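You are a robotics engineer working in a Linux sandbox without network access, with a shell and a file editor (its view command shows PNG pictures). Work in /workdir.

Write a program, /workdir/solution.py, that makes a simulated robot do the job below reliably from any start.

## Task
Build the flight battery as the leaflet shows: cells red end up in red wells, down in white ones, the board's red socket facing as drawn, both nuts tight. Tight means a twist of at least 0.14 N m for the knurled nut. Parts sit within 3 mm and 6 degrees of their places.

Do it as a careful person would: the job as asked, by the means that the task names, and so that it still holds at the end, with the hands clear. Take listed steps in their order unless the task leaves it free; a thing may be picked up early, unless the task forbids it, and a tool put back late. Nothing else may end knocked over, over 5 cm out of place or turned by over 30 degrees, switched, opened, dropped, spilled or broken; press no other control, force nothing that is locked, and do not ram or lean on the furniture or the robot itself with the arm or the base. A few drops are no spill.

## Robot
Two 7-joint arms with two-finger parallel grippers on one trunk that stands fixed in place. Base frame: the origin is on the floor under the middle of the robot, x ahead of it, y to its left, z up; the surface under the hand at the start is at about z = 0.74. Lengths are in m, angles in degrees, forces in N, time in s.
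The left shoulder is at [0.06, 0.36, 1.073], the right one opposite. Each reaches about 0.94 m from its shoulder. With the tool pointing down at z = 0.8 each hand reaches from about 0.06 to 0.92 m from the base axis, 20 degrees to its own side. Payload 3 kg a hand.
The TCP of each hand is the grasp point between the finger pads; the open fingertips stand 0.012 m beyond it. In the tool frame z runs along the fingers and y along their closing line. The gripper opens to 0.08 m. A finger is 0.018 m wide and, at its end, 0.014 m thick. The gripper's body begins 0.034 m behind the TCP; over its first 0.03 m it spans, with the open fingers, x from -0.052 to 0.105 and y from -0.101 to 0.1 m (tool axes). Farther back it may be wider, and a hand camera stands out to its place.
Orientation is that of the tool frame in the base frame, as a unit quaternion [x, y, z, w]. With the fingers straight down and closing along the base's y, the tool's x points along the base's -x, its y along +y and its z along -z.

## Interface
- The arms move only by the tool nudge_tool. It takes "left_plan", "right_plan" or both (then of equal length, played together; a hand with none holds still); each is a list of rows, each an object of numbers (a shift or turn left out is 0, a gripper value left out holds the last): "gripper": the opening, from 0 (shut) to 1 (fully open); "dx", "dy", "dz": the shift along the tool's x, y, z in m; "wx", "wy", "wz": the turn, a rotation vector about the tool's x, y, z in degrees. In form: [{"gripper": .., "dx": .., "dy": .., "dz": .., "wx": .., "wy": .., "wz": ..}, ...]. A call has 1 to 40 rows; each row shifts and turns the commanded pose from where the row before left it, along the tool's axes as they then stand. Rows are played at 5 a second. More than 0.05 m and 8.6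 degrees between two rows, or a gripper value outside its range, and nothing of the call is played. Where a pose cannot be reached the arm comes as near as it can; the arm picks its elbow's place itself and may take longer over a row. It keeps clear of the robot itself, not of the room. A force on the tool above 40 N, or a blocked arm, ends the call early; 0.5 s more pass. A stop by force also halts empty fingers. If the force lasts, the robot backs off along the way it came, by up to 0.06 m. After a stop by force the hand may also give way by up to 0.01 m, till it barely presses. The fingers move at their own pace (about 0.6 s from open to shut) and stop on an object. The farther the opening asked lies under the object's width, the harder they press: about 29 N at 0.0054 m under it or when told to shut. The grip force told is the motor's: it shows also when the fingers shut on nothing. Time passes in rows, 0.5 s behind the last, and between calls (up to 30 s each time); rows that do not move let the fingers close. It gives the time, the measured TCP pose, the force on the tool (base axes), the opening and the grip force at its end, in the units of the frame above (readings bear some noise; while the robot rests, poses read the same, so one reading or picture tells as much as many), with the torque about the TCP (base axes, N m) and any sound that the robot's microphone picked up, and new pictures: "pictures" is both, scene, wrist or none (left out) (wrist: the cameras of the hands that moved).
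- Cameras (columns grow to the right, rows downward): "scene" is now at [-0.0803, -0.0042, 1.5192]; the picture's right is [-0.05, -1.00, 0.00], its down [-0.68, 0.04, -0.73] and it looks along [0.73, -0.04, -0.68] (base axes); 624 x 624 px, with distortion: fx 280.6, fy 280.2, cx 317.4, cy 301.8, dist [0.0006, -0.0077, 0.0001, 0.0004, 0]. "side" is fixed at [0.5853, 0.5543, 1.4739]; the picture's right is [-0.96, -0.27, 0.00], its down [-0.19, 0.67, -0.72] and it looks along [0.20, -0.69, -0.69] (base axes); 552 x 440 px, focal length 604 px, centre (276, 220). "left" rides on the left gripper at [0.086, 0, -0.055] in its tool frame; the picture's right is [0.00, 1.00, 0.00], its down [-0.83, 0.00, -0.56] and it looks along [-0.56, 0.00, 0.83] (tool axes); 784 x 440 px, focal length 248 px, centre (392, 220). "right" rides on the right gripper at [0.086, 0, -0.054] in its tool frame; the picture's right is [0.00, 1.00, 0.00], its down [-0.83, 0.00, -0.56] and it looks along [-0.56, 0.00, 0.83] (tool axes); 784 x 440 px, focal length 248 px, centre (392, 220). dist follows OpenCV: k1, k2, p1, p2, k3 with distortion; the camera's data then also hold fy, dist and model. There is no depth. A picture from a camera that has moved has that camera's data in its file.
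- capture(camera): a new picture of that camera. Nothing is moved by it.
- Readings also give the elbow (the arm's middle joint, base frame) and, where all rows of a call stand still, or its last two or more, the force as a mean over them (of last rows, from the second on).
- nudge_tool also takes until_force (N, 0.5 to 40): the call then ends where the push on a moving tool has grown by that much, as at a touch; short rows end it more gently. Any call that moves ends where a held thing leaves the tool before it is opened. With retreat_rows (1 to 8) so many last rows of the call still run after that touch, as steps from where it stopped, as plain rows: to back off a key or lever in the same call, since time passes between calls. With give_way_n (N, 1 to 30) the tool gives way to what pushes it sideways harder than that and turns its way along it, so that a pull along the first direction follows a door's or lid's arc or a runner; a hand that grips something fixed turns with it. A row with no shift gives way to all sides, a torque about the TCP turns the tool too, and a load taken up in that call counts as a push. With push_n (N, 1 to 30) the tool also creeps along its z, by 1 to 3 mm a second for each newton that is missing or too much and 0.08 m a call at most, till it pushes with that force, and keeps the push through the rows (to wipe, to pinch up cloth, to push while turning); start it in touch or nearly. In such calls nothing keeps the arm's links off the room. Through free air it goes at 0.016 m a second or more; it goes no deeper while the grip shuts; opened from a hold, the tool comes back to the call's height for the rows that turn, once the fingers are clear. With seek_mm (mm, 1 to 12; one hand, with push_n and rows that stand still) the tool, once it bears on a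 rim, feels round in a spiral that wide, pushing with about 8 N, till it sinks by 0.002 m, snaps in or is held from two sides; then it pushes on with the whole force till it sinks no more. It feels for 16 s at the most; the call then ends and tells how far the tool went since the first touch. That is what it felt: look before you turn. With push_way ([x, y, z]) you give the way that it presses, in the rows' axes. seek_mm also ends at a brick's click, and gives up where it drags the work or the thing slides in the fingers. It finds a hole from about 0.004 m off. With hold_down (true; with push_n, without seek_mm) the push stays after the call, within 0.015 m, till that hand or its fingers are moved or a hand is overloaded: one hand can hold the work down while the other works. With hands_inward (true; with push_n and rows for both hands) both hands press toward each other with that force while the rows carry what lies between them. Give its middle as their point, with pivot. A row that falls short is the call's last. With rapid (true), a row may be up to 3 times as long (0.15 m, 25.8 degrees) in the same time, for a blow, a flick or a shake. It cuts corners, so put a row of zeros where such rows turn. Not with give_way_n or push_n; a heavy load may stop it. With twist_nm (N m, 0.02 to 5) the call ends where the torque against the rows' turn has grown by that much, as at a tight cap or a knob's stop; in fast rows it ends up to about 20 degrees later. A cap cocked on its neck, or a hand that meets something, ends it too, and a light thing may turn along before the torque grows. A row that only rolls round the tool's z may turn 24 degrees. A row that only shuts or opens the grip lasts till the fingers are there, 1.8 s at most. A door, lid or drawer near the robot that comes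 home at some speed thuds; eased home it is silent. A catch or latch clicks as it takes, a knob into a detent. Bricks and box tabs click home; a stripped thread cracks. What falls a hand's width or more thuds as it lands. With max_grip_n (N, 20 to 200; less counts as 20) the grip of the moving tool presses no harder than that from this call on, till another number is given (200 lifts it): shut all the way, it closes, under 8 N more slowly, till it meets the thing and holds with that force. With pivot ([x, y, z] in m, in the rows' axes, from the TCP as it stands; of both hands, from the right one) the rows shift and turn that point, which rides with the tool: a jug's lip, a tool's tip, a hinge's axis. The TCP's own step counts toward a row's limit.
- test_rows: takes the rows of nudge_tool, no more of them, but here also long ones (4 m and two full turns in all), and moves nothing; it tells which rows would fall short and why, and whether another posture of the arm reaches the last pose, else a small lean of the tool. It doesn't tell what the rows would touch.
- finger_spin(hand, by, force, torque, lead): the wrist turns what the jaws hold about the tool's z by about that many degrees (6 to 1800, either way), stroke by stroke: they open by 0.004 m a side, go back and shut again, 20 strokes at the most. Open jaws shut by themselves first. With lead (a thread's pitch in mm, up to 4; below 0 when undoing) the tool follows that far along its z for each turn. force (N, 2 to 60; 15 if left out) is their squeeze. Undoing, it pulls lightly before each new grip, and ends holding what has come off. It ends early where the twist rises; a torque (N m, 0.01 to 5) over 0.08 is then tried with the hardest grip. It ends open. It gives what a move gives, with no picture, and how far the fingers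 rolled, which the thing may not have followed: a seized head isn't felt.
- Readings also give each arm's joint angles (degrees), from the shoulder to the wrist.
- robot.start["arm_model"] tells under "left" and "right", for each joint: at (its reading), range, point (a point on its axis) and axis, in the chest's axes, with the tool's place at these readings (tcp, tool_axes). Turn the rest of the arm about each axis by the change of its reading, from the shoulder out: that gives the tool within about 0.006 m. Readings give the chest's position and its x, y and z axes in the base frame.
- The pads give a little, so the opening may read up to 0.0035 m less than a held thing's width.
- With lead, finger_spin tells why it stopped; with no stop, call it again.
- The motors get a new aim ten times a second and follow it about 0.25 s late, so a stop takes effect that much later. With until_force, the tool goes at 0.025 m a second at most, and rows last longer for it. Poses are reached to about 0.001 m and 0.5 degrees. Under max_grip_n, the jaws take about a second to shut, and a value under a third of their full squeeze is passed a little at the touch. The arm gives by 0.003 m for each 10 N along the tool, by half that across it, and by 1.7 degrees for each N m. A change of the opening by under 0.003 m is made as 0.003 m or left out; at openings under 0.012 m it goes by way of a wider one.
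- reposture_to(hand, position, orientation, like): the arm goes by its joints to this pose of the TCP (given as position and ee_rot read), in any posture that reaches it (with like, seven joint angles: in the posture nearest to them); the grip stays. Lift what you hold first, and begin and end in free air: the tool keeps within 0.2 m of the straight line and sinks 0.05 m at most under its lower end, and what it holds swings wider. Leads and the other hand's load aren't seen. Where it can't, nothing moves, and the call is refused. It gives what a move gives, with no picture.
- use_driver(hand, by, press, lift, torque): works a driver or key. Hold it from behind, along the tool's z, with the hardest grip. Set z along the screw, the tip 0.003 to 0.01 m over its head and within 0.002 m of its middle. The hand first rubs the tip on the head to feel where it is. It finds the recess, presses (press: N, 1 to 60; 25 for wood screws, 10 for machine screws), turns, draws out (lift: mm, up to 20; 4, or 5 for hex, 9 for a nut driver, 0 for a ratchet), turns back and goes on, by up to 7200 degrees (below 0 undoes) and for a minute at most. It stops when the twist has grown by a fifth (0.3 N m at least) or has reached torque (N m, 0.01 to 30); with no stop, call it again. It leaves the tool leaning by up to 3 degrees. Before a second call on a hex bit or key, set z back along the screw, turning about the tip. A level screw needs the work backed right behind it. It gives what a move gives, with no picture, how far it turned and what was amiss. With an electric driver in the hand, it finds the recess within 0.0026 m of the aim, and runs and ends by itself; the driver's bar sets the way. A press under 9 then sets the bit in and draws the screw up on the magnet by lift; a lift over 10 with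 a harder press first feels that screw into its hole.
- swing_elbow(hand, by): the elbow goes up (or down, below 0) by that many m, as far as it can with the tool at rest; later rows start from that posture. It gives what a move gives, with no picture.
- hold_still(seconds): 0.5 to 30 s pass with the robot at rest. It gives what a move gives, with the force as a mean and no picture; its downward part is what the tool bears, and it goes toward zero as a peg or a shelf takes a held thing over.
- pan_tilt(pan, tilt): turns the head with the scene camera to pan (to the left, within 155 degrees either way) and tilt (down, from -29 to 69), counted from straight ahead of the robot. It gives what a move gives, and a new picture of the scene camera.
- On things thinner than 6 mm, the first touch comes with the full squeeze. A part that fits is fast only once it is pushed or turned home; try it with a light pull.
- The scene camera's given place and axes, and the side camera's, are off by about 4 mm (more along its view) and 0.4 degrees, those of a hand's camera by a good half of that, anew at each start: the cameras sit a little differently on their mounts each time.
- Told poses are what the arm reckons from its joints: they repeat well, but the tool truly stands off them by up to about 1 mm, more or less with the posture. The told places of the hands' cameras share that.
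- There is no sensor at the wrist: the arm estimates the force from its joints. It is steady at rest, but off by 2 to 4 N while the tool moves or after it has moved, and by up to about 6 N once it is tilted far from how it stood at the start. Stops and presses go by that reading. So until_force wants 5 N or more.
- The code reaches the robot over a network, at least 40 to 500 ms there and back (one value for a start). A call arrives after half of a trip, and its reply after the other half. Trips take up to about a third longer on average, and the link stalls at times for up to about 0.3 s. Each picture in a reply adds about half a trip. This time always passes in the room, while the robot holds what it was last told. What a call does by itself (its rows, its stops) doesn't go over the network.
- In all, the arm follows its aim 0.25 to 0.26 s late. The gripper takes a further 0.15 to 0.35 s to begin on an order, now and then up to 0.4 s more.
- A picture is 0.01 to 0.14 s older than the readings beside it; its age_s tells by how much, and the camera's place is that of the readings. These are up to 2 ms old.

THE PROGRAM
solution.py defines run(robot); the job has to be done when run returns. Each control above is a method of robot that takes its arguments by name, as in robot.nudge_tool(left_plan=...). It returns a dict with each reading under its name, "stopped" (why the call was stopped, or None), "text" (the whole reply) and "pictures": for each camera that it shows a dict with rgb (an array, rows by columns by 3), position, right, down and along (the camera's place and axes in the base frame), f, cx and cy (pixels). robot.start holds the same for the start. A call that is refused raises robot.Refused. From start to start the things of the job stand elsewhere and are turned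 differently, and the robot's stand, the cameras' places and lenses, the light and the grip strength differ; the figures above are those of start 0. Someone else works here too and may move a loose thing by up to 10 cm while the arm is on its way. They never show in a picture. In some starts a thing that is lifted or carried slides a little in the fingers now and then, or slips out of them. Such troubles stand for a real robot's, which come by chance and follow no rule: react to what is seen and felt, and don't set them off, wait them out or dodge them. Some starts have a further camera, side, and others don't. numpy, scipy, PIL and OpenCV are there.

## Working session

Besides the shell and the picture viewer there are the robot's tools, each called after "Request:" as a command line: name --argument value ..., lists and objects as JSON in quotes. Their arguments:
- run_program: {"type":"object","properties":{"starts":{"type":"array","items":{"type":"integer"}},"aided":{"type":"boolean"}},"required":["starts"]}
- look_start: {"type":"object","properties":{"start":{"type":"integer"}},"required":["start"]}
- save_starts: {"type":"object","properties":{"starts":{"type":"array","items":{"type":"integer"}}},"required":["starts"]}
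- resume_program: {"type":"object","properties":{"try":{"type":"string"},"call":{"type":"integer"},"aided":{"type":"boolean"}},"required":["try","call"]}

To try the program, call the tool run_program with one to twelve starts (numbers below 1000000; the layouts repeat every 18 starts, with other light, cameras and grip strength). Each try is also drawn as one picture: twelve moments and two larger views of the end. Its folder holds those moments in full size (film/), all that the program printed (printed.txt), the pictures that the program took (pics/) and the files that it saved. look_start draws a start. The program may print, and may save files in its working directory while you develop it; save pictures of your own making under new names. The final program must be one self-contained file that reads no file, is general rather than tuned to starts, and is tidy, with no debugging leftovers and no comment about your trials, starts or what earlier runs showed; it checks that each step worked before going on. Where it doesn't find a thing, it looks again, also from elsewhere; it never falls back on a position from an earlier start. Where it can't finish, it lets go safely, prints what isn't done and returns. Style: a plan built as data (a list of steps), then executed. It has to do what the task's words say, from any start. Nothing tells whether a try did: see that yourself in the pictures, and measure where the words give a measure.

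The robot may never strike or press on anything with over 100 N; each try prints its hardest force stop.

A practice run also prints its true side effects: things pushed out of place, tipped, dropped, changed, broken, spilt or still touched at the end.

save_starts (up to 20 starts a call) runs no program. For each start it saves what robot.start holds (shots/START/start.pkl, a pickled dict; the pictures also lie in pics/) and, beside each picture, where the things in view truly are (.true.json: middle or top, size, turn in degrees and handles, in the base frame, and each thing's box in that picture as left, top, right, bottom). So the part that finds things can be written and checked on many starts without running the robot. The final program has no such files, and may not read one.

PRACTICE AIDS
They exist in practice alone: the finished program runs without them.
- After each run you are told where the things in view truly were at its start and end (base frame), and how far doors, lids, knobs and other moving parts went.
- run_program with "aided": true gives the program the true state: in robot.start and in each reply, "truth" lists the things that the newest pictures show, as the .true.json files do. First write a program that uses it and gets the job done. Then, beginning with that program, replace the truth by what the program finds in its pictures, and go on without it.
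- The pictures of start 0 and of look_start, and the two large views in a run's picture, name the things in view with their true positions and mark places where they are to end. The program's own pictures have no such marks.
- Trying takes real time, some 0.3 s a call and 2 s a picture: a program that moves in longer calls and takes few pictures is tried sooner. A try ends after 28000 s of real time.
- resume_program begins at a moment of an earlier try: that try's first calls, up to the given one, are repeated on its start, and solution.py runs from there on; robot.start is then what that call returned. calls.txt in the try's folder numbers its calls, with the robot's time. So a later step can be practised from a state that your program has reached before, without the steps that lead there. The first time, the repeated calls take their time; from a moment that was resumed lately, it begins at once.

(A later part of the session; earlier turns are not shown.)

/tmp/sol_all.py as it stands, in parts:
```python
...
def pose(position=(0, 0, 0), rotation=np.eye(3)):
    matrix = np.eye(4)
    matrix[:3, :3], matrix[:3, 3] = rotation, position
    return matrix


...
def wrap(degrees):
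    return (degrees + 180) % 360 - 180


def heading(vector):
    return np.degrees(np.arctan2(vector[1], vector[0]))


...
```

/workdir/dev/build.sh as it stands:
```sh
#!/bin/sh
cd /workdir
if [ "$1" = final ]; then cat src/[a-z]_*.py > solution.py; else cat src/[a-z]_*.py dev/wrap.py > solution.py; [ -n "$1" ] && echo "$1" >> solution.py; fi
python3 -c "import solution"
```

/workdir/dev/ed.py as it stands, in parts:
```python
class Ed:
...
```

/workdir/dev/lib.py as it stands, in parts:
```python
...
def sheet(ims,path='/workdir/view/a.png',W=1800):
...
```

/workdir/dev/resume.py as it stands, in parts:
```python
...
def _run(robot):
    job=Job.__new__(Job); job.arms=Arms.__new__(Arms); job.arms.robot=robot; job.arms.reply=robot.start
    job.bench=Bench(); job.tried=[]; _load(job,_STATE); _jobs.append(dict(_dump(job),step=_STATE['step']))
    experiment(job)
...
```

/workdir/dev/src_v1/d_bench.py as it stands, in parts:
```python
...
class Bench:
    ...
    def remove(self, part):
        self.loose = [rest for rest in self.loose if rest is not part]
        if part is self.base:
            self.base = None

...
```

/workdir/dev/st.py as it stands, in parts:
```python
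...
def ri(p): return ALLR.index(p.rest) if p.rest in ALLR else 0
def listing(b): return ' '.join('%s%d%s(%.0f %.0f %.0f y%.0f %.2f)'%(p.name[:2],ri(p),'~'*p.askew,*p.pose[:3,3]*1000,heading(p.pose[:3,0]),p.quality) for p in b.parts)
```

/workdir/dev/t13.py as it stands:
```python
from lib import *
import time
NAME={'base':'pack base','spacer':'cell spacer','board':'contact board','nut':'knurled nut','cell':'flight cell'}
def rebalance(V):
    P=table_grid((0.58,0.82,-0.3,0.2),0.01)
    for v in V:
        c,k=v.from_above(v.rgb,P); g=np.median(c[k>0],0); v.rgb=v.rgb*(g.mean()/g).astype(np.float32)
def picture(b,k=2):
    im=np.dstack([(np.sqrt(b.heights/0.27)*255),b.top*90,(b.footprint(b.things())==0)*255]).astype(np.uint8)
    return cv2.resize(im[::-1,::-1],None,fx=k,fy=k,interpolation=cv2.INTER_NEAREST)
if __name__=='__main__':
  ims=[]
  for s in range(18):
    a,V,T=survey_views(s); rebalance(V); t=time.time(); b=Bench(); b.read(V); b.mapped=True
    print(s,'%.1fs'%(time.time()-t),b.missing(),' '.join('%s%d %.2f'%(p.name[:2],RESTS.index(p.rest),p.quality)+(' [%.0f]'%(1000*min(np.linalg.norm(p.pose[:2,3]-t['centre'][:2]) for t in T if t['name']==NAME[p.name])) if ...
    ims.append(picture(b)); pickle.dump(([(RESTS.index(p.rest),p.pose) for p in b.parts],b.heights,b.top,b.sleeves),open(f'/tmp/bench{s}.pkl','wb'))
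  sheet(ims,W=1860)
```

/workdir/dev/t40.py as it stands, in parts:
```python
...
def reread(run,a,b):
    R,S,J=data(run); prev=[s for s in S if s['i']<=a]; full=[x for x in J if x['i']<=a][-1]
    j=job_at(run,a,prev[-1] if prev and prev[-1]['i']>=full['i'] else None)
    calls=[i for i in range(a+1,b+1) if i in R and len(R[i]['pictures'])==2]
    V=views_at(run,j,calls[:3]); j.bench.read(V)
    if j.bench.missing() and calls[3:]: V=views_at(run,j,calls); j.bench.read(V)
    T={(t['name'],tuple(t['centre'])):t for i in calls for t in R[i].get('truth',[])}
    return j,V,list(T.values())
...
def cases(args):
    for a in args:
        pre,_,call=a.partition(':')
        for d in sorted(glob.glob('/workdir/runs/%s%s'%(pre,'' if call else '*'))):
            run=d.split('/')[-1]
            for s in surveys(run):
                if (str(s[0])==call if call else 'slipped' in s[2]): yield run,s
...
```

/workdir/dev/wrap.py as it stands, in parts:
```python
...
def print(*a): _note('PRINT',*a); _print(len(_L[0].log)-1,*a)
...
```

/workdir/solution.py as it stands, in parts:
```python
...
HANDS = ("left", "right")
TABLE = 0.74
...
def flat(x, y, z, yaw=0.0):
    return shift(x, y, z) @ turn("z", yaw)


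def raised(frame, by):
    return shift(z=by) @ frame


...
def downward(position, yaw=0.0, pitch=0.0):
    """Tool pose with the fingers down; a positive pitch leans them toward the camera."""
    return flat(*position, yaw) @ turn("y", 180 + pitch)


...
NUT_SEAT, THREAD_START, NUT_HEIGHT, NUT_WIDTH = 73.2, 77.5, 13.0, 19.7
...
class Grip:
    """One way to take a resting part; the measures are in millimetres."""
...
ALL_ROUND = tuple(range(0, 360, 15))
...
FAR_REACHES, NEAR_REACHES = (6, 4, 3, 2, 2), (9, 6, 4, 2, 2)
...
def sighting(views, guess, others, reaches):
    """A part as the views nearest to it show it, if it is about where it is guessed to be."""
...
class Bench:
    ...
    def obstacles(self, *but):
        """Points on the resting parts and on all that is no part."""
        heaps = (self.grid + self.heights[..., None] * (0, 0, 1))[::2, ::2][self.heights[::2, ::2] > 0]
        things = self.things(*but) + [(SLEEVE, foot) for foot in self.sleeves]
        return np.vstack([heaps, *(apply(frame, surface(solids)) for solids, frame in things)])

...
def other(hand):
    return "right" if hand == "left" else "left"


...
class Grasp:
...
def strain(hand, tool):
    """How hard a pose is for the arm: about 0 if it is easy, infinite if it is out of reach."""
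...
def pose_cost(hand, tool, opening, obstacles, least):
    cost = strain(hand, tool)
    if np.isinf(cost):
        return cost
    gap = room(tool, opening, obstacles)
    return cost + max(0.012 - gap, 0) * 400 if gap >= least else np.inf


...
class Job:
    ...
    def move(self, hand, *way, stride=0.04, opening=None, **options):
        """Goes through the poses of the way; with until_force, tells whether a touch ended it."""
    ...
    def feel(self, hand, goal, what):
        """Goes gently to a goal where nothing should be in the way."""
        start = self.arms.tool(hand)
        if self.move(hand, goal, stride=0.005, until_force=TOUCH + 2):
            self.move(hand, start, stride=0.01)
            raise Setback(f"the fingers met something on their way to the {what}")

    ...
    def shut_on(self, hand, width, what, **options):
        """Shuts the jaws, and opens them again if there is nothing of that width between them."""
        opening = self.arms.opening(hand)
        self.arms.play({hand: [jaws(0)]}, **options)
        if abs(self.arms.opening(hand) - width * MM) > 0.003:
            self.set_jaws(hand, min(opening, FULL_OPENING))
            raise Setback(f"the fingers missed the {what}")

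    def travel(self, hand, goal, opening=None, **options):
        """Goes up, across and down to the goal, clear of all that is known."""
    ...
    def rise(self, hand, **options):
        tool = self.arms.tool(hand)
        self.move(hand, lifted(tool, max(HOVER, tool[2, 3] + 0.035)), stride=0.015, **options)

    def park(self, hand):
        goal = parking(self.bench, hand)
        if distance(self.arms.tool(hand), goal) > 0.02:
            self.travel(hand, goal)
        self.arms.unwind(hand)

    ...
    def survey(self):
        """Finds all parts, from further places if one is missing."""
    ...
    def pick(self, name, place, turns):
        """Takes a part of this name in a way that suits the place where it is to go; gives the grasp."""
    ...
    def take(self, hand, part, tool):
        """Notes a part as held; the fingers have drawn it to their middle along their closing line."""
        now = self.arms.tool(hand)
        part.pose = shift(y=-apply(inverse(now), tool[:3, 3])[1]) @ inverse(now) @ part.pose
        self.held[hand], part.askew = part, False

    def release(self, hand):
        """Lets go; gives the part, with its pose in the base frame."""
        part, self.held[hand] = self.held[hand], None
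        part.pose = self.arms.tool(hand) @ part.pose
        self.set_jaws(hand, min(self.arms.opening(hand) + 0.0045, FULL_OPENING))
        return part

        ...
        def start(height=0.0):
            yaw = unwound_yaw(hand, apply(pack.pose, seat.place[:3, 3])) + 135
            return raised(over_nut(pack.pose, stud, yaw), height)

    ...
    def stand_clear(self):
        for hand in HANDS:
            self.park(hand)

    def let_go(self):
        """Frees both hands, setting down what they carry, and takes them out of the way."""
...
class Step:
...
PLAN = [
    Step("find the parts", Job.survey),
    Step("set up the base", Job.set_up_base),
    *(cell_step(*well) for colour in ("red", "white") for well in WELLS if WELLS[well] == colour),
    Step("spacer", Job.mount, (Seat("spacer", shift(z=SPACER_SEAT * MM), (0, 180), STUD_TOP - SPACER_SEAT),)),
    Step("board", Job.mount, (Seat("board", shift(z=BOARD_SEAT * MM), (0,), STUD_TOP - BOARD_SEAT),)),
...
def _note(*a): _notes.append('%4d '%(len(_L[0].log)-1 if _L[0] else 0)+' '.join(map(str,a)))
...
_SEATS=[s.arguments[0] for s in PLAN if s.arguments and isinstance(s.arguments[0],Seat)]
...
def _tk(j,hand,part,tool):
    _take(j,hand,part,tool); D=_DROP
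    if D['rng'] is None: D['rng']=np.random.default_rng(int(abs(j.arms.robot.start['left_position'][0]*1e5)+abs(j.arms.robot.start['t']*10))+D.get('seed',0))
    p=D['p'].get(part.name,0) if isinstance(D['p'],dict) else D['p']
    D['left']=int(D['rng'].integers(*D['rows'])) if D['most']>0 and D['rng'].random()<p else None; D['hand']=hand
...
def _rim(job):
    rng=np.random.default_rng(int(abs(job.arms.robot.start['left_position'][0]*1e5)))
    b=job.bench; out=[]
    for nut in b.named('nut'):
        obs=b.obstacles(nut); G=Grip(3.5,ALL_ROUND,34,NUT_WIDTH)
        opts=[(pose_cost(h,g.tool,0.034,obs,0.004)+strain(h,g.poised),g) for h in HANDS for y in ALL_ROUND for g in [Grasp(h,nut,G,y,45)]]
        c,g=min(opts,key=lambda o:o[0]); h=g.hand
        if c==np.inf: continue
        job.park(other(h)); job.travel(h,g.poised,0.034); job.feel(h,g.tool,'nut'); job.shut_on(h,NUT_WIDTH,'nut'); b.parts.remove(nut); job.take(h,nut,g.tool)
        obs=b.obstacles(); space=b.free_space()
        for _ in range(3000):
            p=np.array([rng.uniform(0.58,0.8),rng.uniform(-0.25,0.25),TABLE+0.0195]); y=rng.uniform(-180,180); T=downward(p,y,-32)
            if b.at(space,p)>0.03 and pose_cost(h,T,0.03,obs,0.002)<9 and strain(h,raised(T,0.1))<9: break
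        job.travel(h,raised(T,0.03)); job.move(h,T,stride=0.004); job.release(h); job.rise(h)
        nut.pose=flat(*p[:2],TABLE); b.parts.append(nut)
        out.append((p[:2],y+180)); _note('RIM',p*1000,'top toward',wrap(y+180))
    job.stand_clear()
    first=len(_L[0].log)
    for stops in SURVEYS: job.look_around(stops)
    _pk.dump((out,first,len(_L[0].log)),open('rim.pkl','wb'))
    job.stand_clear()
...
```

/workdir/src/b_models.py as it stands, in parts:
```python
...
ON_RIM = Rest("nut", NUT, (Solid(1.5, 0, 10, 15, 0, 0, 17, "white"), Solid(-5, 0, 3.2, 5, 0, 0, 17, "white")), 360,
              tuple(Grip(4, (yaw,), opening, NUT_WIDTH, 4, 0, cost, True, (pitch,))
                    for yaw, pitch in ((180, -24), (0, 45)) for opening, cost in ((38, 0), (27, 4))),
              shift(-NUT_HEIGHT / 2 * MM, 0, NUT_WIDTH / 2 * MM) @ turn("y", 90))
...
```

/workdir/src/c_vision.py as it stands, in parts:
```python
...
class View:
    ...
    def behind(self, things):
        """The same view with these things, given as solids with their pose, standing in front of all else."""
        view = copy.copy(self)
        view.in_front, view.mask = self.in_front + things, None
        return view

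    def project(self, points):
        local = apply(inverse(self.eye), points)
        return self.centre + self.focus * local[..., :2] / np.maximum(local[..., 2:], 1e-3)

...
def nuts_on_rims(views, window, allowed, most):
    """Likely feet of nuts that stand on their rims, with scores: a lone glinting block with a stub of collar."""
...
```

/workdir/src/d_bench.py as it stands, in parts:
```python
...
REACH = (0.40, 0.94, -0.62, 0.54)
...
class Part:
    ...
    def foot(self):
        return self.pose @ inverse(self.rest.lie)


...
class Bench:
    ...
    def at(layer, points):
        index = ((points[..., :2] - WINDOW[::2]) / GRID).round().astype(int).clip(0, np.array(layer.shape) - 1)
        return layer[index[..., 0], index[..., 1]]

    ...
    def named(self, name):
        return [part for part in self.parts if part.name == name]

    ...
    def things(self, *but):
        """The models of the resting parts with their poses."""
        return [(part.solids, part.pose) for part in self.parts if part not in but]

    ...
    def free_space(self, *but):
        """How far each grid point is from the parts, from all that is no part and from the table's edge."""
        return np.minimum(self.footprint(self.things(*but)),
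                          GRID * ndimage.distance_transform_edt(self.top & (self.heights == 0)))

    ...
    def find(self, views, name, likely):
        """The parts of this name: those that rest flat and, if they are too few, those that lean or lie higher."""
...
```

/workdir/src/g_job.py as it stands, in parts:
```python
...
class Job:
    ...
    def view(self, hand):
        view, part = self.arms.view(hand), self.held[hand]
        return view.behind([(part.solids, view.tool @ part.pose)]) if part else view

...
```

```bash
cd /workdir/dev; sed -i 's/job.bench=Bench(); job.tried=\[\];/job.bench=Bench();/' resume.py; ./build.sh; cat st.py; nproc; (timeout 550 python3 t40.py 031 > /tmp/t40_031.txt 2>&1 &) ; (timeout 550 python3 t40.py 030 > /tmp/t40_030.txt 2>&1 &); timeout 500 python3 t13.py; sleep 20; cat /tmp/t40_031.txt /tmp/t40_030.txt
```

```text
"""rebuild the job at a logged state"""
from lib import *
import zlib
SEATS=[s.arguments[0] for s in PLAN if s.arguments and isinstance(s.arguments[0],Seat)]
_cache={}; ALLR=RESTS+(ON_RIM,)
def rundir(run): return sorted(glob.glob(f'/workdir/runs/{run}') or glob.glob(f'/workdir/runs/{run}*'))[-1]
def data(run):
    if run not in _cache:
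        d=rundir(run); name=d.split('/')[-1]
        _cache[run]=({e['i']:e for e in replies(name)},pickle.load(open(d+'/states.pkl','rb')),pickle.loads(zlib.decompress(open(d+'/jobs.pkl','rb').read())))
    return _cache[run]
def load(j,d):
    b=j.bench
    def P(t):
        if not t: return None
        p=Part(ALLR[t[0]],t[1].copy(),t[2],t[3])
        if t[4]: b.pack=p
        return p
    b.parts=[P(t) for t in d['parts']]; j.held={h:P(t) for h,t in d['held'].items()}; b.built=[]
    for k in d['built']: b.fill(SEATS[k])
    j.arms.mounts=dict(d['mounts']); j.arms.balances=dict(d['balances']); j.arms.calibrated=set(HANDS)
    b.sleeves=d['sleeves']; b.mapped=d['mapped']
    if 'heights' in d: b.heights=d['heights']; b.top=d['top']; b.normals,b.edges=square_edges(cv2.convexHull(cv2.findNonZero(b.top.astype(np.uint8)))[:,0,::-1]*GRID+WINDOW[::2])
def job_at(run,i,d=None):
    R,S,J=data(run); j=Job(FakeRobot(R[0]))
    full=[x for x in J if x['i']<=i][-1]; load(j,full)
    if d: load(j,d)
    if i in R:
        for h in HANDS:
            if h in R[i]['pictures']: rgb(R[i],h)
        j.arms.reply=R[i]
    return j
def state(run,i,kind=None):
    d=[s for s in data(run)[1] if s['i']==i and kind in(None,s['kind'])][0]
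    return job_at(run,i,d),d
def views_at(run,j,calls):
    R=data(run)[0]; V=[]
    for i in calls:
        if i in R:
            j.arms.reply=R[i]
            for h in HANDS:
                if h in R[i]['pictures']: rgb(R[i],h); V.append(j.arms.view(h))
    return V
def ri(p): return ALLR.index(p.rest) if p.rest in ALLR else 0
def listing(b): return ' '.join('%s%d%s(%.0f %.0f %.0f y%.0f %.2f)'%(p.name[:2],ri(p),'~'*p.askew,*p.pose[:3,3]*1000,heading(p.pose[:3,0]),p.quality) for p in b.parts)
2
0 9.2s [] ba0 0.91 ce1 0.78 ce1 0.76 ce2 0.75 ce1 0.75 ce1 0.74 ce2 0.72 sp4 0.83 bo5 0.92 nu6 1.00 nu6 1.00
1 8.7s [] ba0 0.92 [1] ce1 0.91 [3] ce1 0.79 [2] ce2 0.78 [2] ce2 0.77 [1] ce1 0.74 [0] ce1 0.70 [1] sp4 0.93 [1] bo5 0.83 [1] nu6 1.00 [1] nu6 1.00 [1]
2 6.4s [] ba0 0.88 [1] ce1 0.80 [0] ce1 0.77 [1] ce1 0.74 [1] ce1 0.73 [2] ce2 0.69 [2] ce2 0.69 [4] sp4 0.85 [1] bo5 0.91 [1] nu6 1.00 [2] nu6 0.98 [0]
3 6.3s [] ba0 0.84 [1] ce1 0.90 [4] ce1 0.79 [2] ce1 0.76 [2] ce2 0.73 [1] ce1 0.72 [2] ce2 0.61 [1] sp4 0.85 [1] bo5 0.79 [1] nu6 1.00 [0] nu6 1.00 [1]
4 5.8s [] ba0 0.94 [0] ce1 0.78 [1] ce1 0.78 [0] ce2 0.75 [1] ce2 0.73 [1] ce1 0.73 [1] ce1 0.72 [1] sp4 0.90 [1] bo5 0.87 [1] nu6 1.00 [1] nu6 1.00 [1]
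5 4.7s [] ba0 0.90 [1] ce1 0.80 [1] ce1 0.76 [1] ce1 0.75 [1] ce2 0.73 [0] ce1 0.68 [0] ce2 0.64 [2] sp4 0.97 [0] bo5 0.90 [1] nu6 1.00 [2] nu6 1.00 [2]
6 4.7s [] ba0 0.92 ce1 0.75 ce1 0.71 ce2 0.70 ce1 0.68 ce1 0.68 ce2 0.66 sp4 0.82 bo5 0.83 nu6 1.00 nu6 1.00
7 4.9s [] ba0 0.92 ce2 0.77 ce1 0.74 ce2 0.73 ce1 0.72 ce1 0.72 ce1 0.70 sp4 0.86 bo5 0.91 nu6 1.00 nu6 1.00
8 4.6s [] ba0 0.91 ce1 0.77 ce2 0.76 ce1 0.70 ce2 0.69 ce1 0.65 ce1 0.63 sp4 0.91 bo5 0.78 nu6 1.00 nu6 1.00
9 4.6s [] ba0 0.96 ce2 0.81 ce1 0.79 ce2 0.77 ce1 0.76 ce1 0.75 ce1 0.74 sp4 0.77 bo5 0.88 nu6 1.00 nu6 1.00
10 4.3s [] ba0 0.75 [2] ce1 0.79 [1] ce1 0.74 [1] ce1 0.71 [1] ce1 0.70 [2] ce2 0.66 [1] ce2 0.52 [3] sp4 0.74 [2] bo5 0.87 [1] nu6 1.00 [1] nu6 1.00 [1]
11 4.8s [] ba0 0.92 ce1 0.75 ce1 0.70 ce2 0.66 ce1 0.64 ce1 0.60 ce2 0.50 sp4 0.79 bo5 0.90 nu6 1.00 nu6 1.00
12 4.8s [] ba0 0.98 [2] ce1 0.79 [2] ce1 0.78 [2] ce2 0.75 [2] ce2 0.74 [1] ce1 0.72 [2] ce1 0.71 [2] sp4 0.87 [2] bo5 0.86 [3] nu6 1.00 [1] nu6 1.00 [1]
13 4.1s [] ba0 0.95 ce1 0.76 ce2 0.72 ce1 0.71 ce2 0.70 ce1 0.68 ce1 0.65 sp4 0.92 bo5 0.96 nu6 1.00 nu6 1.00
14 4.5s [] ba0 0.91 ce2 0.79 ce1 0.78 ce1 0.72 ce1 0.72 ce1 0.69 ce2 0.67 sp4 0.73 bo5 0.80 nu6 1.00 nu6 1.00
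15 4.6s [] ba0 0.90 ce1 0.79 ce2 0.66 ce1 0.64 ce1 0.63 ce1 0.58 ce2 0.53 sp4 0.92 bo5 0.92 nu6 1.00 nu6 1.00
16 4.7s [] ba0 0.95 [1] ce1 0.78 [1] ce1 0.76 [1] ce2 0.71 [1] ce1 0.71 [1] ce1 0.66 [0] ce2 0.64 [1] sp4 0.76 [0] bo5 0.91 [0] nu6 1.00 [0] nu6 1.00 [1]
17 4.4s [] ba0 0.97 [2] ce1 0.87 [2] ce1 0.81 [2] ce1 0.78 [2] ce2 0.78 [2] ce1 0.70 [3] ce2 0.68 [4] sp4 0.96 [2] bo5 0.93 [2] nu6 1.00 [2] nu6 0.98 [2]
031_start103 156 6 7s nu7 q0.75 e[ 0.  0. -0.] tilt 90/90
031_start104 159 6 1s 
031_start106 78 6 7s 
031_start106 96 6 6s 
031_start97 45 6 6s 
031_start97 189 6 2s 
031_start99 36 6 8s ce1~ q0.81 e[-1. -1.  1.] tilt 22/23 | ce1~ q0.76 e[ 3. -2.  2.] tilt 9/0
030_start84 92 6 10s 
030_start84 110 6 3s 
030_start84 127 6 4s 
030_start84 144 6 11s sp4~ q0.82 e[-2.  0.  1.] tilt 1/0
030_start84 189 6 2s 
030_start84 208 6 2s 
030_start84 226 6 2s 
030_start85 44 6 6s 
030_start85 117 6 11s sp4~ q0.85 e[2. 1. 1.] tilt 12/13 | BAD nu7 q0.76 e[143. -35.   4.] tilt 90/0
030_start85 147 6 2s 
030_start85 165 6 10s bo5~ q0.82 e[ 1. -0. -1.] tilt 1/0
030_start85 219 6 1s 
030_start86 159 6 1s 
030_start86 176 6 1s 
030_start86 193 6 1s 
030_start86 210 6 1s 
030_start86 227 6 6s BAD nu6 q0.56 e[ 35.  90. -69.] tilt 0/0
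030_start87 22 12 14s ce1~ q0.70 e[ 3. -1.  1.] tilt 4/0 | MISSING ['cell']
030_start87 53 12 13s MISSING ['cell']
030_start89 128 6 2s 
030_start89 145 6 2s 
030_start89 213 6 1s 
030_start90 68 6 4s 
030_start90 142 6 1s 
030_start90 159 6 1s 
```

```bash
cd /workdir/dev; cat /tmp/t40_030.txt | tail -12; cat > t53.py <<'E'
from t40 import *
for run,(a,b,why) in cases(sys.argv[1:]):
    j,V,T=reread(run,a,b); print(listing(j.bench)); print([(t['name'][:6],np.round(t['centre'],3),t['tilt']) for t in T if 'nut' in t['name']])
    ims=[]
    for p in j.bench.named('nut'):
        for v in V:
            c=v.project(p.pose[:3,3]).round().astype(int)
            im=np.pad(v.rgb,((200,200),(200,200),(0,0)))[max(c[1]+160,0):c[1]+240,max(c[0]+160,0):c[0]+240]
            if im.shape[:2]==(80,80): ims.append(cv2.resize(im.astype(np.uint8),None,fx=3.5,fy=3.5,interpolation=cv2.INTER_CUBIC))
    sheet(ims,W=1700)
E
python3 t53.py 030_start85:117
```

```text
030_start86 193 6 1s 
030_start86 210 6 1s 
030_start86 227 6 6s BAD nu6 q0.56 e[ 35.  90. -69.] tilt 0/0
030_start87 22 12 14s ce1~ q0.70 e[ 3. -1.  1.] tilt 4/0 | MISSING ['cell']
030_start87 53 12 13s MISSING ['cell']
030_start89 128 6 2s 
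030_start89 145 6 2s 
030_start89 213 6 1s 
030_start90 68 6 4s 
030_start90 142 6 1s 
030_start90 159 6 1s 
030_start91 98 6 11s sp4~ q0.81 e[-0. -0.  0.] tilt 12/11
ba0(720 -91 740 y90 0.79) sp4~(631 -15 749 y46 0.85) bo5(631 -368 740 y10 0.93) nu6(614 -155 740 y-0 0.98) nu7(752 -81 750 y30 0.76)
[('knurle', array([ 0.61, -0.04,  0.75]), 0), ('knurle', array([ 0.61, -0.15,  0.75]), 0)]
```

View /workdir/view/a.png

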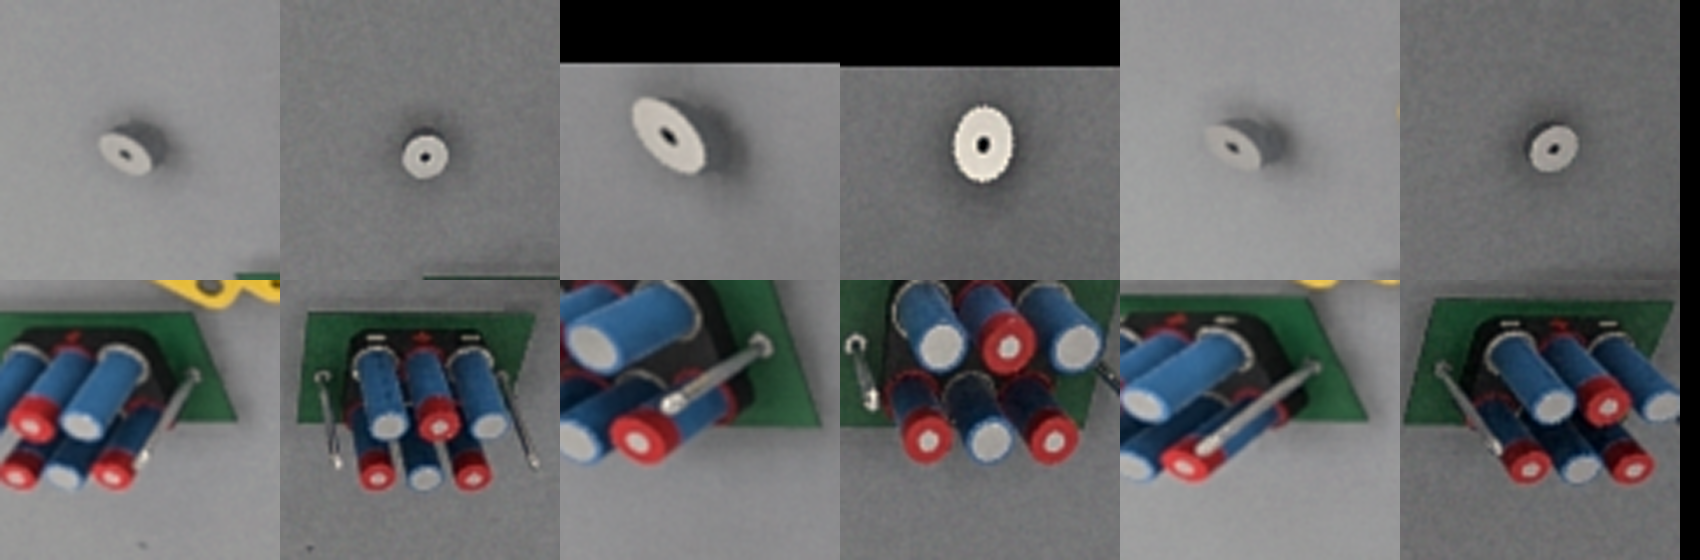

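```bash
cd /workdir/dev; cat ed.py; cat rim.py; cat /tmp/t40_030.txt | tail -12
```

```text
class Ed:
    def __init__(s,name):
        import glob
        s.p=glob.glob('/workdir/src/%s_*.py'%name)[0] if len(name)==1 else name; s.s=open(s.p).read()
    def __call__(s,a,b):
        assert s.s.count(a)==1,(s.s.count(a),a)
        s.s=s.s.replace(a,b); open(s.p,'w').write(s.s); return s
from st import *
def cases():
    for d in sorted(glob.glob('/workdir/runs/032*'),key=lambda d:int(d.split('start')[-1])):
        run=d.split('/')[-1]; out,a,b=pickle.load(open(d+'/rim.pkl','rb')); j=job_at(run,a); V=views_at(run,j,range(a,b)); R=data(run)[0]
        T={tuple(t['centre']):t for i in range(a,b) if i in R for t in R[i].get('truth',[]) if 'nut' in t['name']}
        nuts=[]
        for p,y in out:
            t=min(T.values(),key=lambda t:np.linalg.norm(t['centre'][:2]-p)) if T else None
            nuts.append((np.array(t['centre'][:2]) if t else p-0.009*turn('z',y)[:2,0],wrap(y),t and t['tilt'],t and t['yaw']))
        j.bench.parts=[p for p in j.bench.parts if p.name!='nut']
        yield run,j,V,nuts
    j=job_at('030_start93',220); j.bench.parts=[p for p in j.bench.parts if p.name!='nut']
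    yield '93a',j,views_at('030_start93',j,range(217,225)),[(np.array((.634,-.204)),-16,90,0)]
    j=job_at('030_start93',280); j.bench.parts=[p for p in j.bench.parts if p.name!='nut']
    yield '93b',j,views_at('030_start93',j,range(305,315)),[(np.array((.634,-.204)),-16,90,0),(np.array((.622,-.192)),122,90,0)]
    j=job_at('031_start103',160); j.bench.parts=[p for p in j.bench.parts if p.name!='nut']
    yield '103',j,views_at('031_start103',j,range(157,164)),[(np.array((.661,-.003)),-38,90,0)]
def patch(v,p,yaw,z,r=18,step=0.5):
    t=np.arange(-r,r+.1,step); P=np.stack(np.meshgrid(t,t,[z],indexing='xy'),-1)[:,:,0]*MM
    return v.from_above(v.amount('white'),apply(flat(*p,TABLE,yaw),P))
if __name__=='__main__':
    rows=[]
    for run,j,V,nuts in cases():
        print(run,len(V),[(n[0],round(n[1]),n[2],n[3]) for n in nuts])
        for p,y,*_ in nuts:
            P=[patch(v,p,y,15) for v in sorted(V,key=lambda v:np.linalg.norm(v.eye[:2,3]-p))]
            P=[a for a,k in P if k.mean()>0.95]
            ims=[np.mean([a/np.median(a) for a in P],0)*120]+P[:10]; ims+=[np.zeros_like(P[0])]*(11-len(ims))
            rows.append(np.dstack([np.hstack(ims)]*3).clip(0,255).astype(np.uint8))
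    sheet([np.pad(r,((0,2),(0,20),(0,0))) for r in rows],W=1650)
030_start89 213 6 1s 
030_start90 68 6 4s 
030_start90 142 6 1s 
030_start90 159 6 1s 
030_start91 98 6 11s sp4~ q0.81 e[-0. -0.  0.] tilt 12/11
030_start91 118 6 5s BAD sp4~ q0.45 e[-2. 10. 18.] tilt 59/63
030_start91 176 6 5s sp4~ q0.61 e[-0. -0. -0.] tilt 68/68
030_start92 56 6 4s 
030_start92 127 6 2s 
030_start92 192 6 1s 
030_start93 99 6 3s 
030_start93 116 6 2s 
```

```bash
cd /workdir/dev; python3 - <<'E'
from ed import Ed
Ed('d')("""                free = self.free_space()
                feet = nuts_on_rims(views, REACH, functools.partial(self.at, free > 0), 8)
""","""                free, masked = self.free_space(), [view.behind(self.things()) for view in views]
                feet = nuts_on_rims(masked, REACH, functools.partial(self.at, free > 0), 8)
""")
E
./build.sh; cat > t54.py <<'E'
from rim import *
for run,j,V,nuts in cases():
  for n in (6,12):
    if n>len(V) and n>6: continue
    b=j.bench; b.mapped=True; b.parts=[p for p in b.parts if p.name!='nut']
    f=b.find(V[:n],'nut',b.heights<0.04)
    out=[]
    for p in f:
        t=min(nuts,key=lambda t:np.linalg.norm(t[0]-p.foot[:2,3])); d=np.linalg.norm(t[0]-p.foot[:2,3])*1000
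        out.append('%s%d%s q%.2f d%.0f dy%.0f'%('BAD '*int(d>8),ri(p),'~'*p.askew,p.quality,d,wrap(heading(p.foot[:3,0])-t[1])))
    print(run,n,len(nuts),out,flush=True)
E
timeout 560 python3 t54.py; python3 t40.py 030_start85:117; tail -8 /tmp/t40_030.txt
```

```text
032_start0 6 2 ['7 q0.88 d1 dy6', '7 q0.78 d3 dy-5']
032_start0 12 2 ['7 q0.86 d2 dy6', '7 q0.79 d3 dy-5']
032_start1 6 2 ['7 q0.82 d0 dy5', '7 q0.79 d1 dy-2']
032_start1 12 2 ['7 q0.84 d1 dy5', '7 q0.81 d1 dy-2']
032_start2 6 2 ['7 q0.79 d2 dy-14', 'BAD 7 q0.56 d122 dy119']
032_start2 12 2 ['7 q0.79 d3 dy-4', '7 q0.61 d2 dy-1']
032_start4 6 2 ['7 q0.76 d1 dy-1', 'BAD 6 q0.62 d280 dy-180']
032_start4 12 2 ['7 q0.78 d1 dy-1', 'BAD 6 q0.65 d25 dy-180']
032_start5 6 2 ['7 q0.85 d1 dy1', '7 q0.79 d4 dy16']
032_start5 12 2 ['BAD 6~ q0.90 d154 dy153', '7 q0.88 d2 dy1']
032_start6 6 2 ['7 q0.77 d4 dy4', '7 q0.71 d3 dy-14']
032_start6 12 2 ['7 q0.80 d4 dy4', '7 q0.69 d3 dy-14']
032_start7 6 2 ['7 q0.84 d2 dy11', '7 q0.75 d4 dy6']
032_start7 12 2 ['7 q0.78 d4 dy6', '7 q0.78 d2 dy11']
032_start9 6 1 ['BAD 6 q1.00 d131 dy106', 'BAD 6 q0.62 d397 dy106']
032_start9 12 1 ['BAD 6 q1.00 d131 dy106', '7 q0.79 d0 dy6']
032_start11 6 2 ['7 q0.83 d1 dy-1', '7 q0.80 d5 dy-3']
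032_start11 12 2 ['7 q0.84 d1 dy-1', '7 q0.82 d5 dy-3']
032_start13 6 2 ['7 q0.78 d1 dy-1', 'BAD 6 q0.65 d118 dy145']
032_start13 12 2 ['7 q0.76 d1 dy-1', 'BAD 6 q0.65 d328 dy145']
032_start14 6 2 ['7 q0.97 d5 dy2', '7 q0.77 d2 dy0']
032_start14 12 2 ['7 q0.91 d4 dy2', '7 q0.77 d2 dy0']
032_start16 6 2 ['7 q0.90 d3 dy-6', 'BAD 7 q0.64 d268 dy-136']
032_start16 12 2 ['7 q0.86 d3 dy4', 'BAD 6~ q0.54 d72 dy119']
93a 6 1 ['BAD 6 q1.00 d63 dy16', '7 q0.86 d1 dy6']
93b 6 2 ['7 q0.63 d2 dy-2', 'BAD 7 q0.54 d397 dy-52']
93b 12 2 ['7 q0.62 d2 dy-2', 'BAD 7 q0.53 d368 dy48']
103 6 1 ['7 q0.75 d0 dy-12']
030_start85 117 6 10s sp4~ q0.85 e[2. 1. 1.] tilt 12/13 | BAD nu6 q0.64 e[ 181. -253.    1.] tilt 0/0
030_start94 61 6 4s ce3~ q0.76 e[-0.  0. -0.] tilt 113/113
030_start94 147 6 6s BAD bo5 q0.71 e[ 1. -1. -8.] tilt 0/8 | BAD nu6 q0.64 e[149. -56.   1.] tilt 0/0
030_start94 176 6 1s 
030_start94 194 6 1s 
030_start95 140 6 1s 
030_start95 157 6 1s 
030_start95 174 6 1s 
030_start95 192 6 5s BAD nu6~ q0.69 e[-0.  7. -6.] tilt 10/0
```

```bash
cd /workdir/dev; cat > t55.py <<'E'
from rim import *
ims=[]
def crop(v,p):
    c=v.project(np.array(p)).round().astype(int)
    im=np.pad(v.rgb,((200,200),(200,200),(0,0)))[max(c[1]+160,0):c[1]+240,max(c[0]+160,0):c[0]+240]
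    return cv2.resize(im.astype(np.uint8),None,fx=3,fy=3,interpolation=cv2.INTER_CUBIC) if im.shape[:2]==(80,80) else np.zeros((240,240,3),np.uint8)
for run,j,V,nuts in cases():
    if run not in('032_start2','032_start4','032_start5','032_start13','032_start16'): continue
    b=j.bench; b.mapped=True; b.parts=[p for p in b.parts if p.name!='nut']
    free=b.free_space(); masked=[v.behind(b.things()) for v in V]
    for name,W in (('plain',V),('masked',masked)):
      for n in (6,12):
        feet=nuts_on_rims(W[:n],REACH,functools.partial(b.at,free>0),8)
        print(run,name,n,[(round(min(np.linalg.norm(t[0]-f[:2,3]) for t in nuts)*1000),round(s,2)) for f,s in feet])
    print([(t[0],b.at(free,t[0])) for t in nuts])
    feet=nuts_on_rims(masked,REACH,functools.partial(b.at,free>0),8)
    worst=min(nuts,key=lambda t:max([s for f,s in feet if np.linalg.norm(t[0]-f[:2,3])<0.008]+[0]))
    p=(*worst[0],0.75)
    if run=='032_start5':
        p=b.find(V,'nut',b.heights<0.04)[0].pose[:3,3]; print(p)
    ims+=[crop(v,p) for v in sorted(V,key=lambda v:np.linalg.norm(v.eye[:2,3]-p[:2]))[:6]]
sheet(ims,W=1440)
E
timeout 560 python3 t55.py
```

```text
032_start2 plain 6 [(2, np.float32(0.67)), (199, np.float32(0.39)), (87, np.float32(0.39)), (268, np.float32(0.08)), (125, np.float32(0.18)), (372, np.float32(0.03)), (321, np.float32(0.03)), (335, np.float32(0.03))]
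032_start2 plain 12 [(3, np.float32(0.67)), (268, np.float32(0.09)), (126, np.float32(0.25)), (2, np.float32(0.32)), (257, np.float32(0.02)), (255, np.float32(0.02)), (273, np.float32(0.02)), (263, np.float32(0.02))]
032_start2 masked 6 [(2, np.float32(0.67)), (122, np.float32(0.23)), (268, np.float32(0.08)), (372, np.float32(0.03)), (321, np.float32(0.03)), (335, np.float32(0.03)), (302, np.float32(0.03)), (251, np.float32(0.03))]
032_start2 masked 12 [(3, np.float32(0.67)), (123, np.float32(0.23)), (268, np.float32(0.09)), (2, np.float32(0.32)), (257, np.float32(0.02)), (255, np.float32(0.02)), (273, np.float32(0.02)), (263, np.float32(0.02))]
[(array([0.73, 0.01]), np.float64(0.03807886552931954)), (array([ 0.63, -0.13]), np.float64(0.025))]
032_start4 plain 6 [(1, np.float32(0.62)), (219, np.float32(0.01)), (162, np.float32(0.03)), (141, np.float32(0.02)), (147, np.float32(0.02)), (150, np.float32(0.02)), (175, np.float32(0.02)), (181, np.float32(0.03))]
032_start4 plain 12 [(1, np.float32(0.67)), (217, np.float32(0.02)), (380, np.float32(0.06)), (163, np.float32(0.02)), (152, np.float32(0.02)), (151, np.float32(0.01)), (190, np.float32(0.02)), (175, np.float32(0.02))]
032_start4 masked 6 [(1, np.float32(0.62)), (214, np.float32(0.01)), (162, np.float32(0.03)), (150, np.float32(0.01)), (141, np.float32(0.02)), (147, np.float32(0.02)), (150, np.float32(0.02)), (175, np.float32(0.02))]
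032_start4 masked 12 [(1, np.float32(0.67)), (216, np.float32(0.01)), (380, np.float32(0.06)), (163, np.float32(0.02)), (152, np.float32(0.02)), (190, np.float32(0.02)), (175, np.float32(0.02)), (142, np.float32(0.02))]
[(array([ 0.61, -0.12]), np.float64(0.065)), (array([ 0.79, -0.23]), np.float64(0.044721359549995794))]
032_start5 plain 6 [(1, np.float32(0.8)), (4, np.float32(0.67)), (253, np.float32(0.44)), (209, np.float32(0.01)), (213, np.float32(0.01)), (217, np.float32(0.01)), (249, np.float32(0.04)), (224, np.float32(0.02))]
032_start5 plain 12 [(2, np.float32(0.85)), (4, np.float32(0.7)), (240, np.float32(0.45)), (243, np.float32(0.03)), (234, np.float32(0.03)), (222, np.float32(0.03)), (218, np.float32(0.03)), (202, np.float32(0.03))]
032_start5 masked 6 [(1, np.float32(0.8)), (4, np.float32(0.67)), (209, np.float32(0.01)), (213, np.float32(0.01)), (217, np.float32(0.01)), (110, np.float32(0.2)), (98, np.float32(0.16)), (249, np.float32(0.04))]
032_start5 masked 12 [(2, np.float32(0.85)), (4, np.float32(0.7)), (243, np.float32(0.03)), (234, np.float32(0.03)), (222, np.float32(0.03)), (218, np.float32(0.03)), (202, np.float32(0.03)), (213, np.float32(0.03))]
[(array([ 0.78, -0.02]), np.float64(0.05315072906367325)), (array([0.66, 0.26]), np.float64(0.06184658438426491))]
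[0.78 0.16 0.75]
032_start13 plain 6 [(1, np.float32(0.66)), (288, np.float32(0.6)), (271, np.float32(0.19)), (269, np.float32(0.01)), (285, np.float32(0.02)), (212, np.float32(0.23)), (297, np.float32(0.01)), (244, np.float32(0.01))]
032_start13 plain 12 [(1, np.float32(0.62)), (271, np.float32(0.21)), (268, np.float32(0.01)), (284, np.float32(0.02)), (195, np.float32(0.1)), (272, np.float32(0.27)), (297, np.float32(0.01)), (326, np.float32(0.01))]
032_start13 masked 6 [(1, np.float32(0.66)), (271, np.float32(0.24)), (270, np.float32(0.0)), (244, np.float32(0.01)), (248, np.float32(0.01)), (254, np.float32(0.0)), (197, np.float32(0.0)), (189, np.float32(0.19))]
032_start13 masked 12 [(1, np.float32(0.62)), (271, np.float32(0.15)), (271, np.float32(0.0)), (195, np.float32(0.1)), (326, np.float32(0.01)), (205, np.float32(0.16)), (311, np.float32(0.04)), (308, np.float32(0.07))]
[(array([ 0.78, -0.08]), np.float64(0.09394147114027968)), (array([ 0.71, -0.04]), np.float64(0.06576473218982953))]
032_start16 plain 6 [(3, np.float32(0.89)), (45, np.float32(0.09)), (139, np.float32(0.01)), (268, np.float32(0.38)), (303, np.float32(0.03)), (321, np.float32(0.02)), (290, np.float32(0.03)), (281, np.float32(0.03))]
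032_start16 plain 12 [(3, np.float32(0.83)), (45, np.float32(0.1)), (139, np.float32(0.05)), (375, np.float32(0.03)), (287, np.float32(0.03)), (311, np.float32(0.03)), (298, np.float32(0.03)), (324, np.float32(0.03))]
032_start16 masked 6 [(3, np.float32(0.89)), (45, np.float32(0.09)), (139, np.float32(0.01)), (268, np.float32(0.38)), (303, np.float32(0.03)), (321, np.float32(0.02)), (290, np.float32(0.03)), (281, np.float32(0.03))]
032_start16 masked 12 [(3, np.float32(0.83)), (45, np.float32(0.1)), (139, np.float32(0.05)), (375, np.float32(0.03)), (287, np.float32(0.03)), (311, np.float32(0.03)), (298, np.float32(0.03)), (324, np.float32(0.03))]
[(array([ 0.72, -0.12]), np.float64(0.03905124837953327)), (array([0.81, 0.03]), np.float64(0.03807886552931954))]
```

View /workdir/view/a.png

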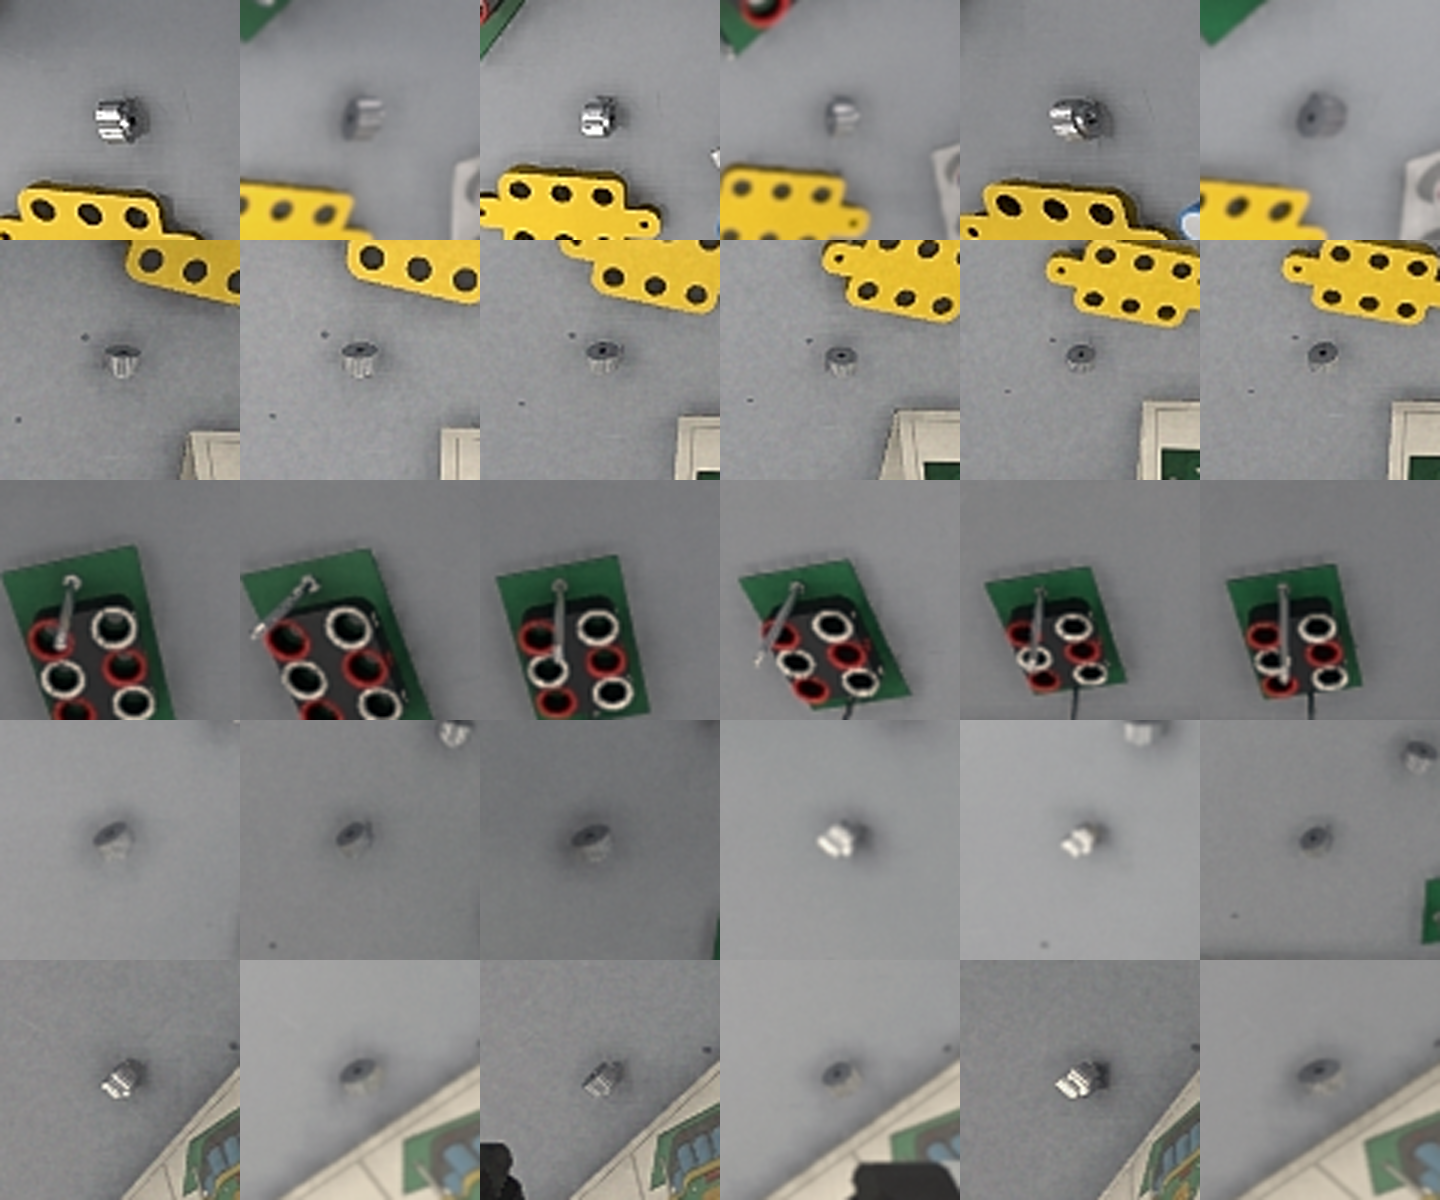

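```bash
cd /workdir/dev; python3 - <<'E'
from ed import Ed
Ed('d')("""        found = [sighting(views, guess, others, FAR_REACHES) for guess in guesses]
""","""        found = [sighting(views, guess, others, FAR_REACHES) for guess in guesses]
        if name == "nut":       # a speck on the table can pass for the hole alone
            found = [part for part in found if part.quality > 0.7]
""")
E
cat > e5.py <<'E'

_exec=open
def _rim(job):
    rng=np.random.default_rng(int(abs(job.arms.robot.start['left_position'][0]*1e5))+7)
    b=job.bench; out=[]
    for nut in b.named('nut'):
        obs=b.obstacles(nut); G=Grip(3.5,ALL_ROUND,34,NUT_WIDTH)
        opts=[(pose_cost(h,g.tool,0.034,obs,0.004)+strain(h,g.poised),g) for h in HANDS for y in ALL_ROUND for g in [Grasp(h,nut,G,y,45)]]
        c,g=min(opts,key=lambda o:o[0]); h=g.hand
        if c==np.inf: continue
        job.park(other(h)); job.travel(h,g.poised,0.034); job.feel(h,g.tool,'nut'); job.shut_on(h,NUT_WIDTH,'nut'); b.parts.remove(nut); job.take(h,nut,g.tool)
        obs=b.obstacles(); space=b.free_space()
        for _ in range(3000):
            p=np.array([rng.uniform(0.58,0.78),rng.uniform(-0.25,0.25),TABLE+0.0195]); y=rng.uniform(-180,180); T=downward(p,y,-32)
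            if b.at(space,p)>0.025 and pose_cost(h,T,0.03,obs,0.002)<9 and strain(h,raised(T,0.1))<9: break
        job.travel(h,raised(T,0.03)); job.move(h,T,stride=0.004); job.release(h); job.rise(h)
        nut.pose=flat(*p[:2],TABLE); b.parts.append(nut)
        out.append((p[:2],y+180)); _note('RIM',p*1000,'top toward',wrap(y+180))
    job.stand_clear()
def _mend(job):
    for k in range(5):
        job.survey()
        rims=[p for p in job.bench.named('nut') if p.rest is ON_RIM]
        if not rims: break
        try:
            job.bench.parts=[p for p in job.bench.parts if p.name!='nut' or p in rims or not setattr(p,'rest',replace(p.rest,name='x'))]
            job.pick('nut',job.bench.pack.pose@_SEATS[-1].place,(0,))
        except Setback as e: print(e)
        try: job.let_go()
        except Setback as e: print(e)
PLAN[1:]=[Step('rim',_rim),Step('mend',_mend)]
ATTEMPTS=2
E
./build.sh; cat e5.py >> ../solution.py; cd ..; python3 -c "import solution"
```

```text
(no output)
```

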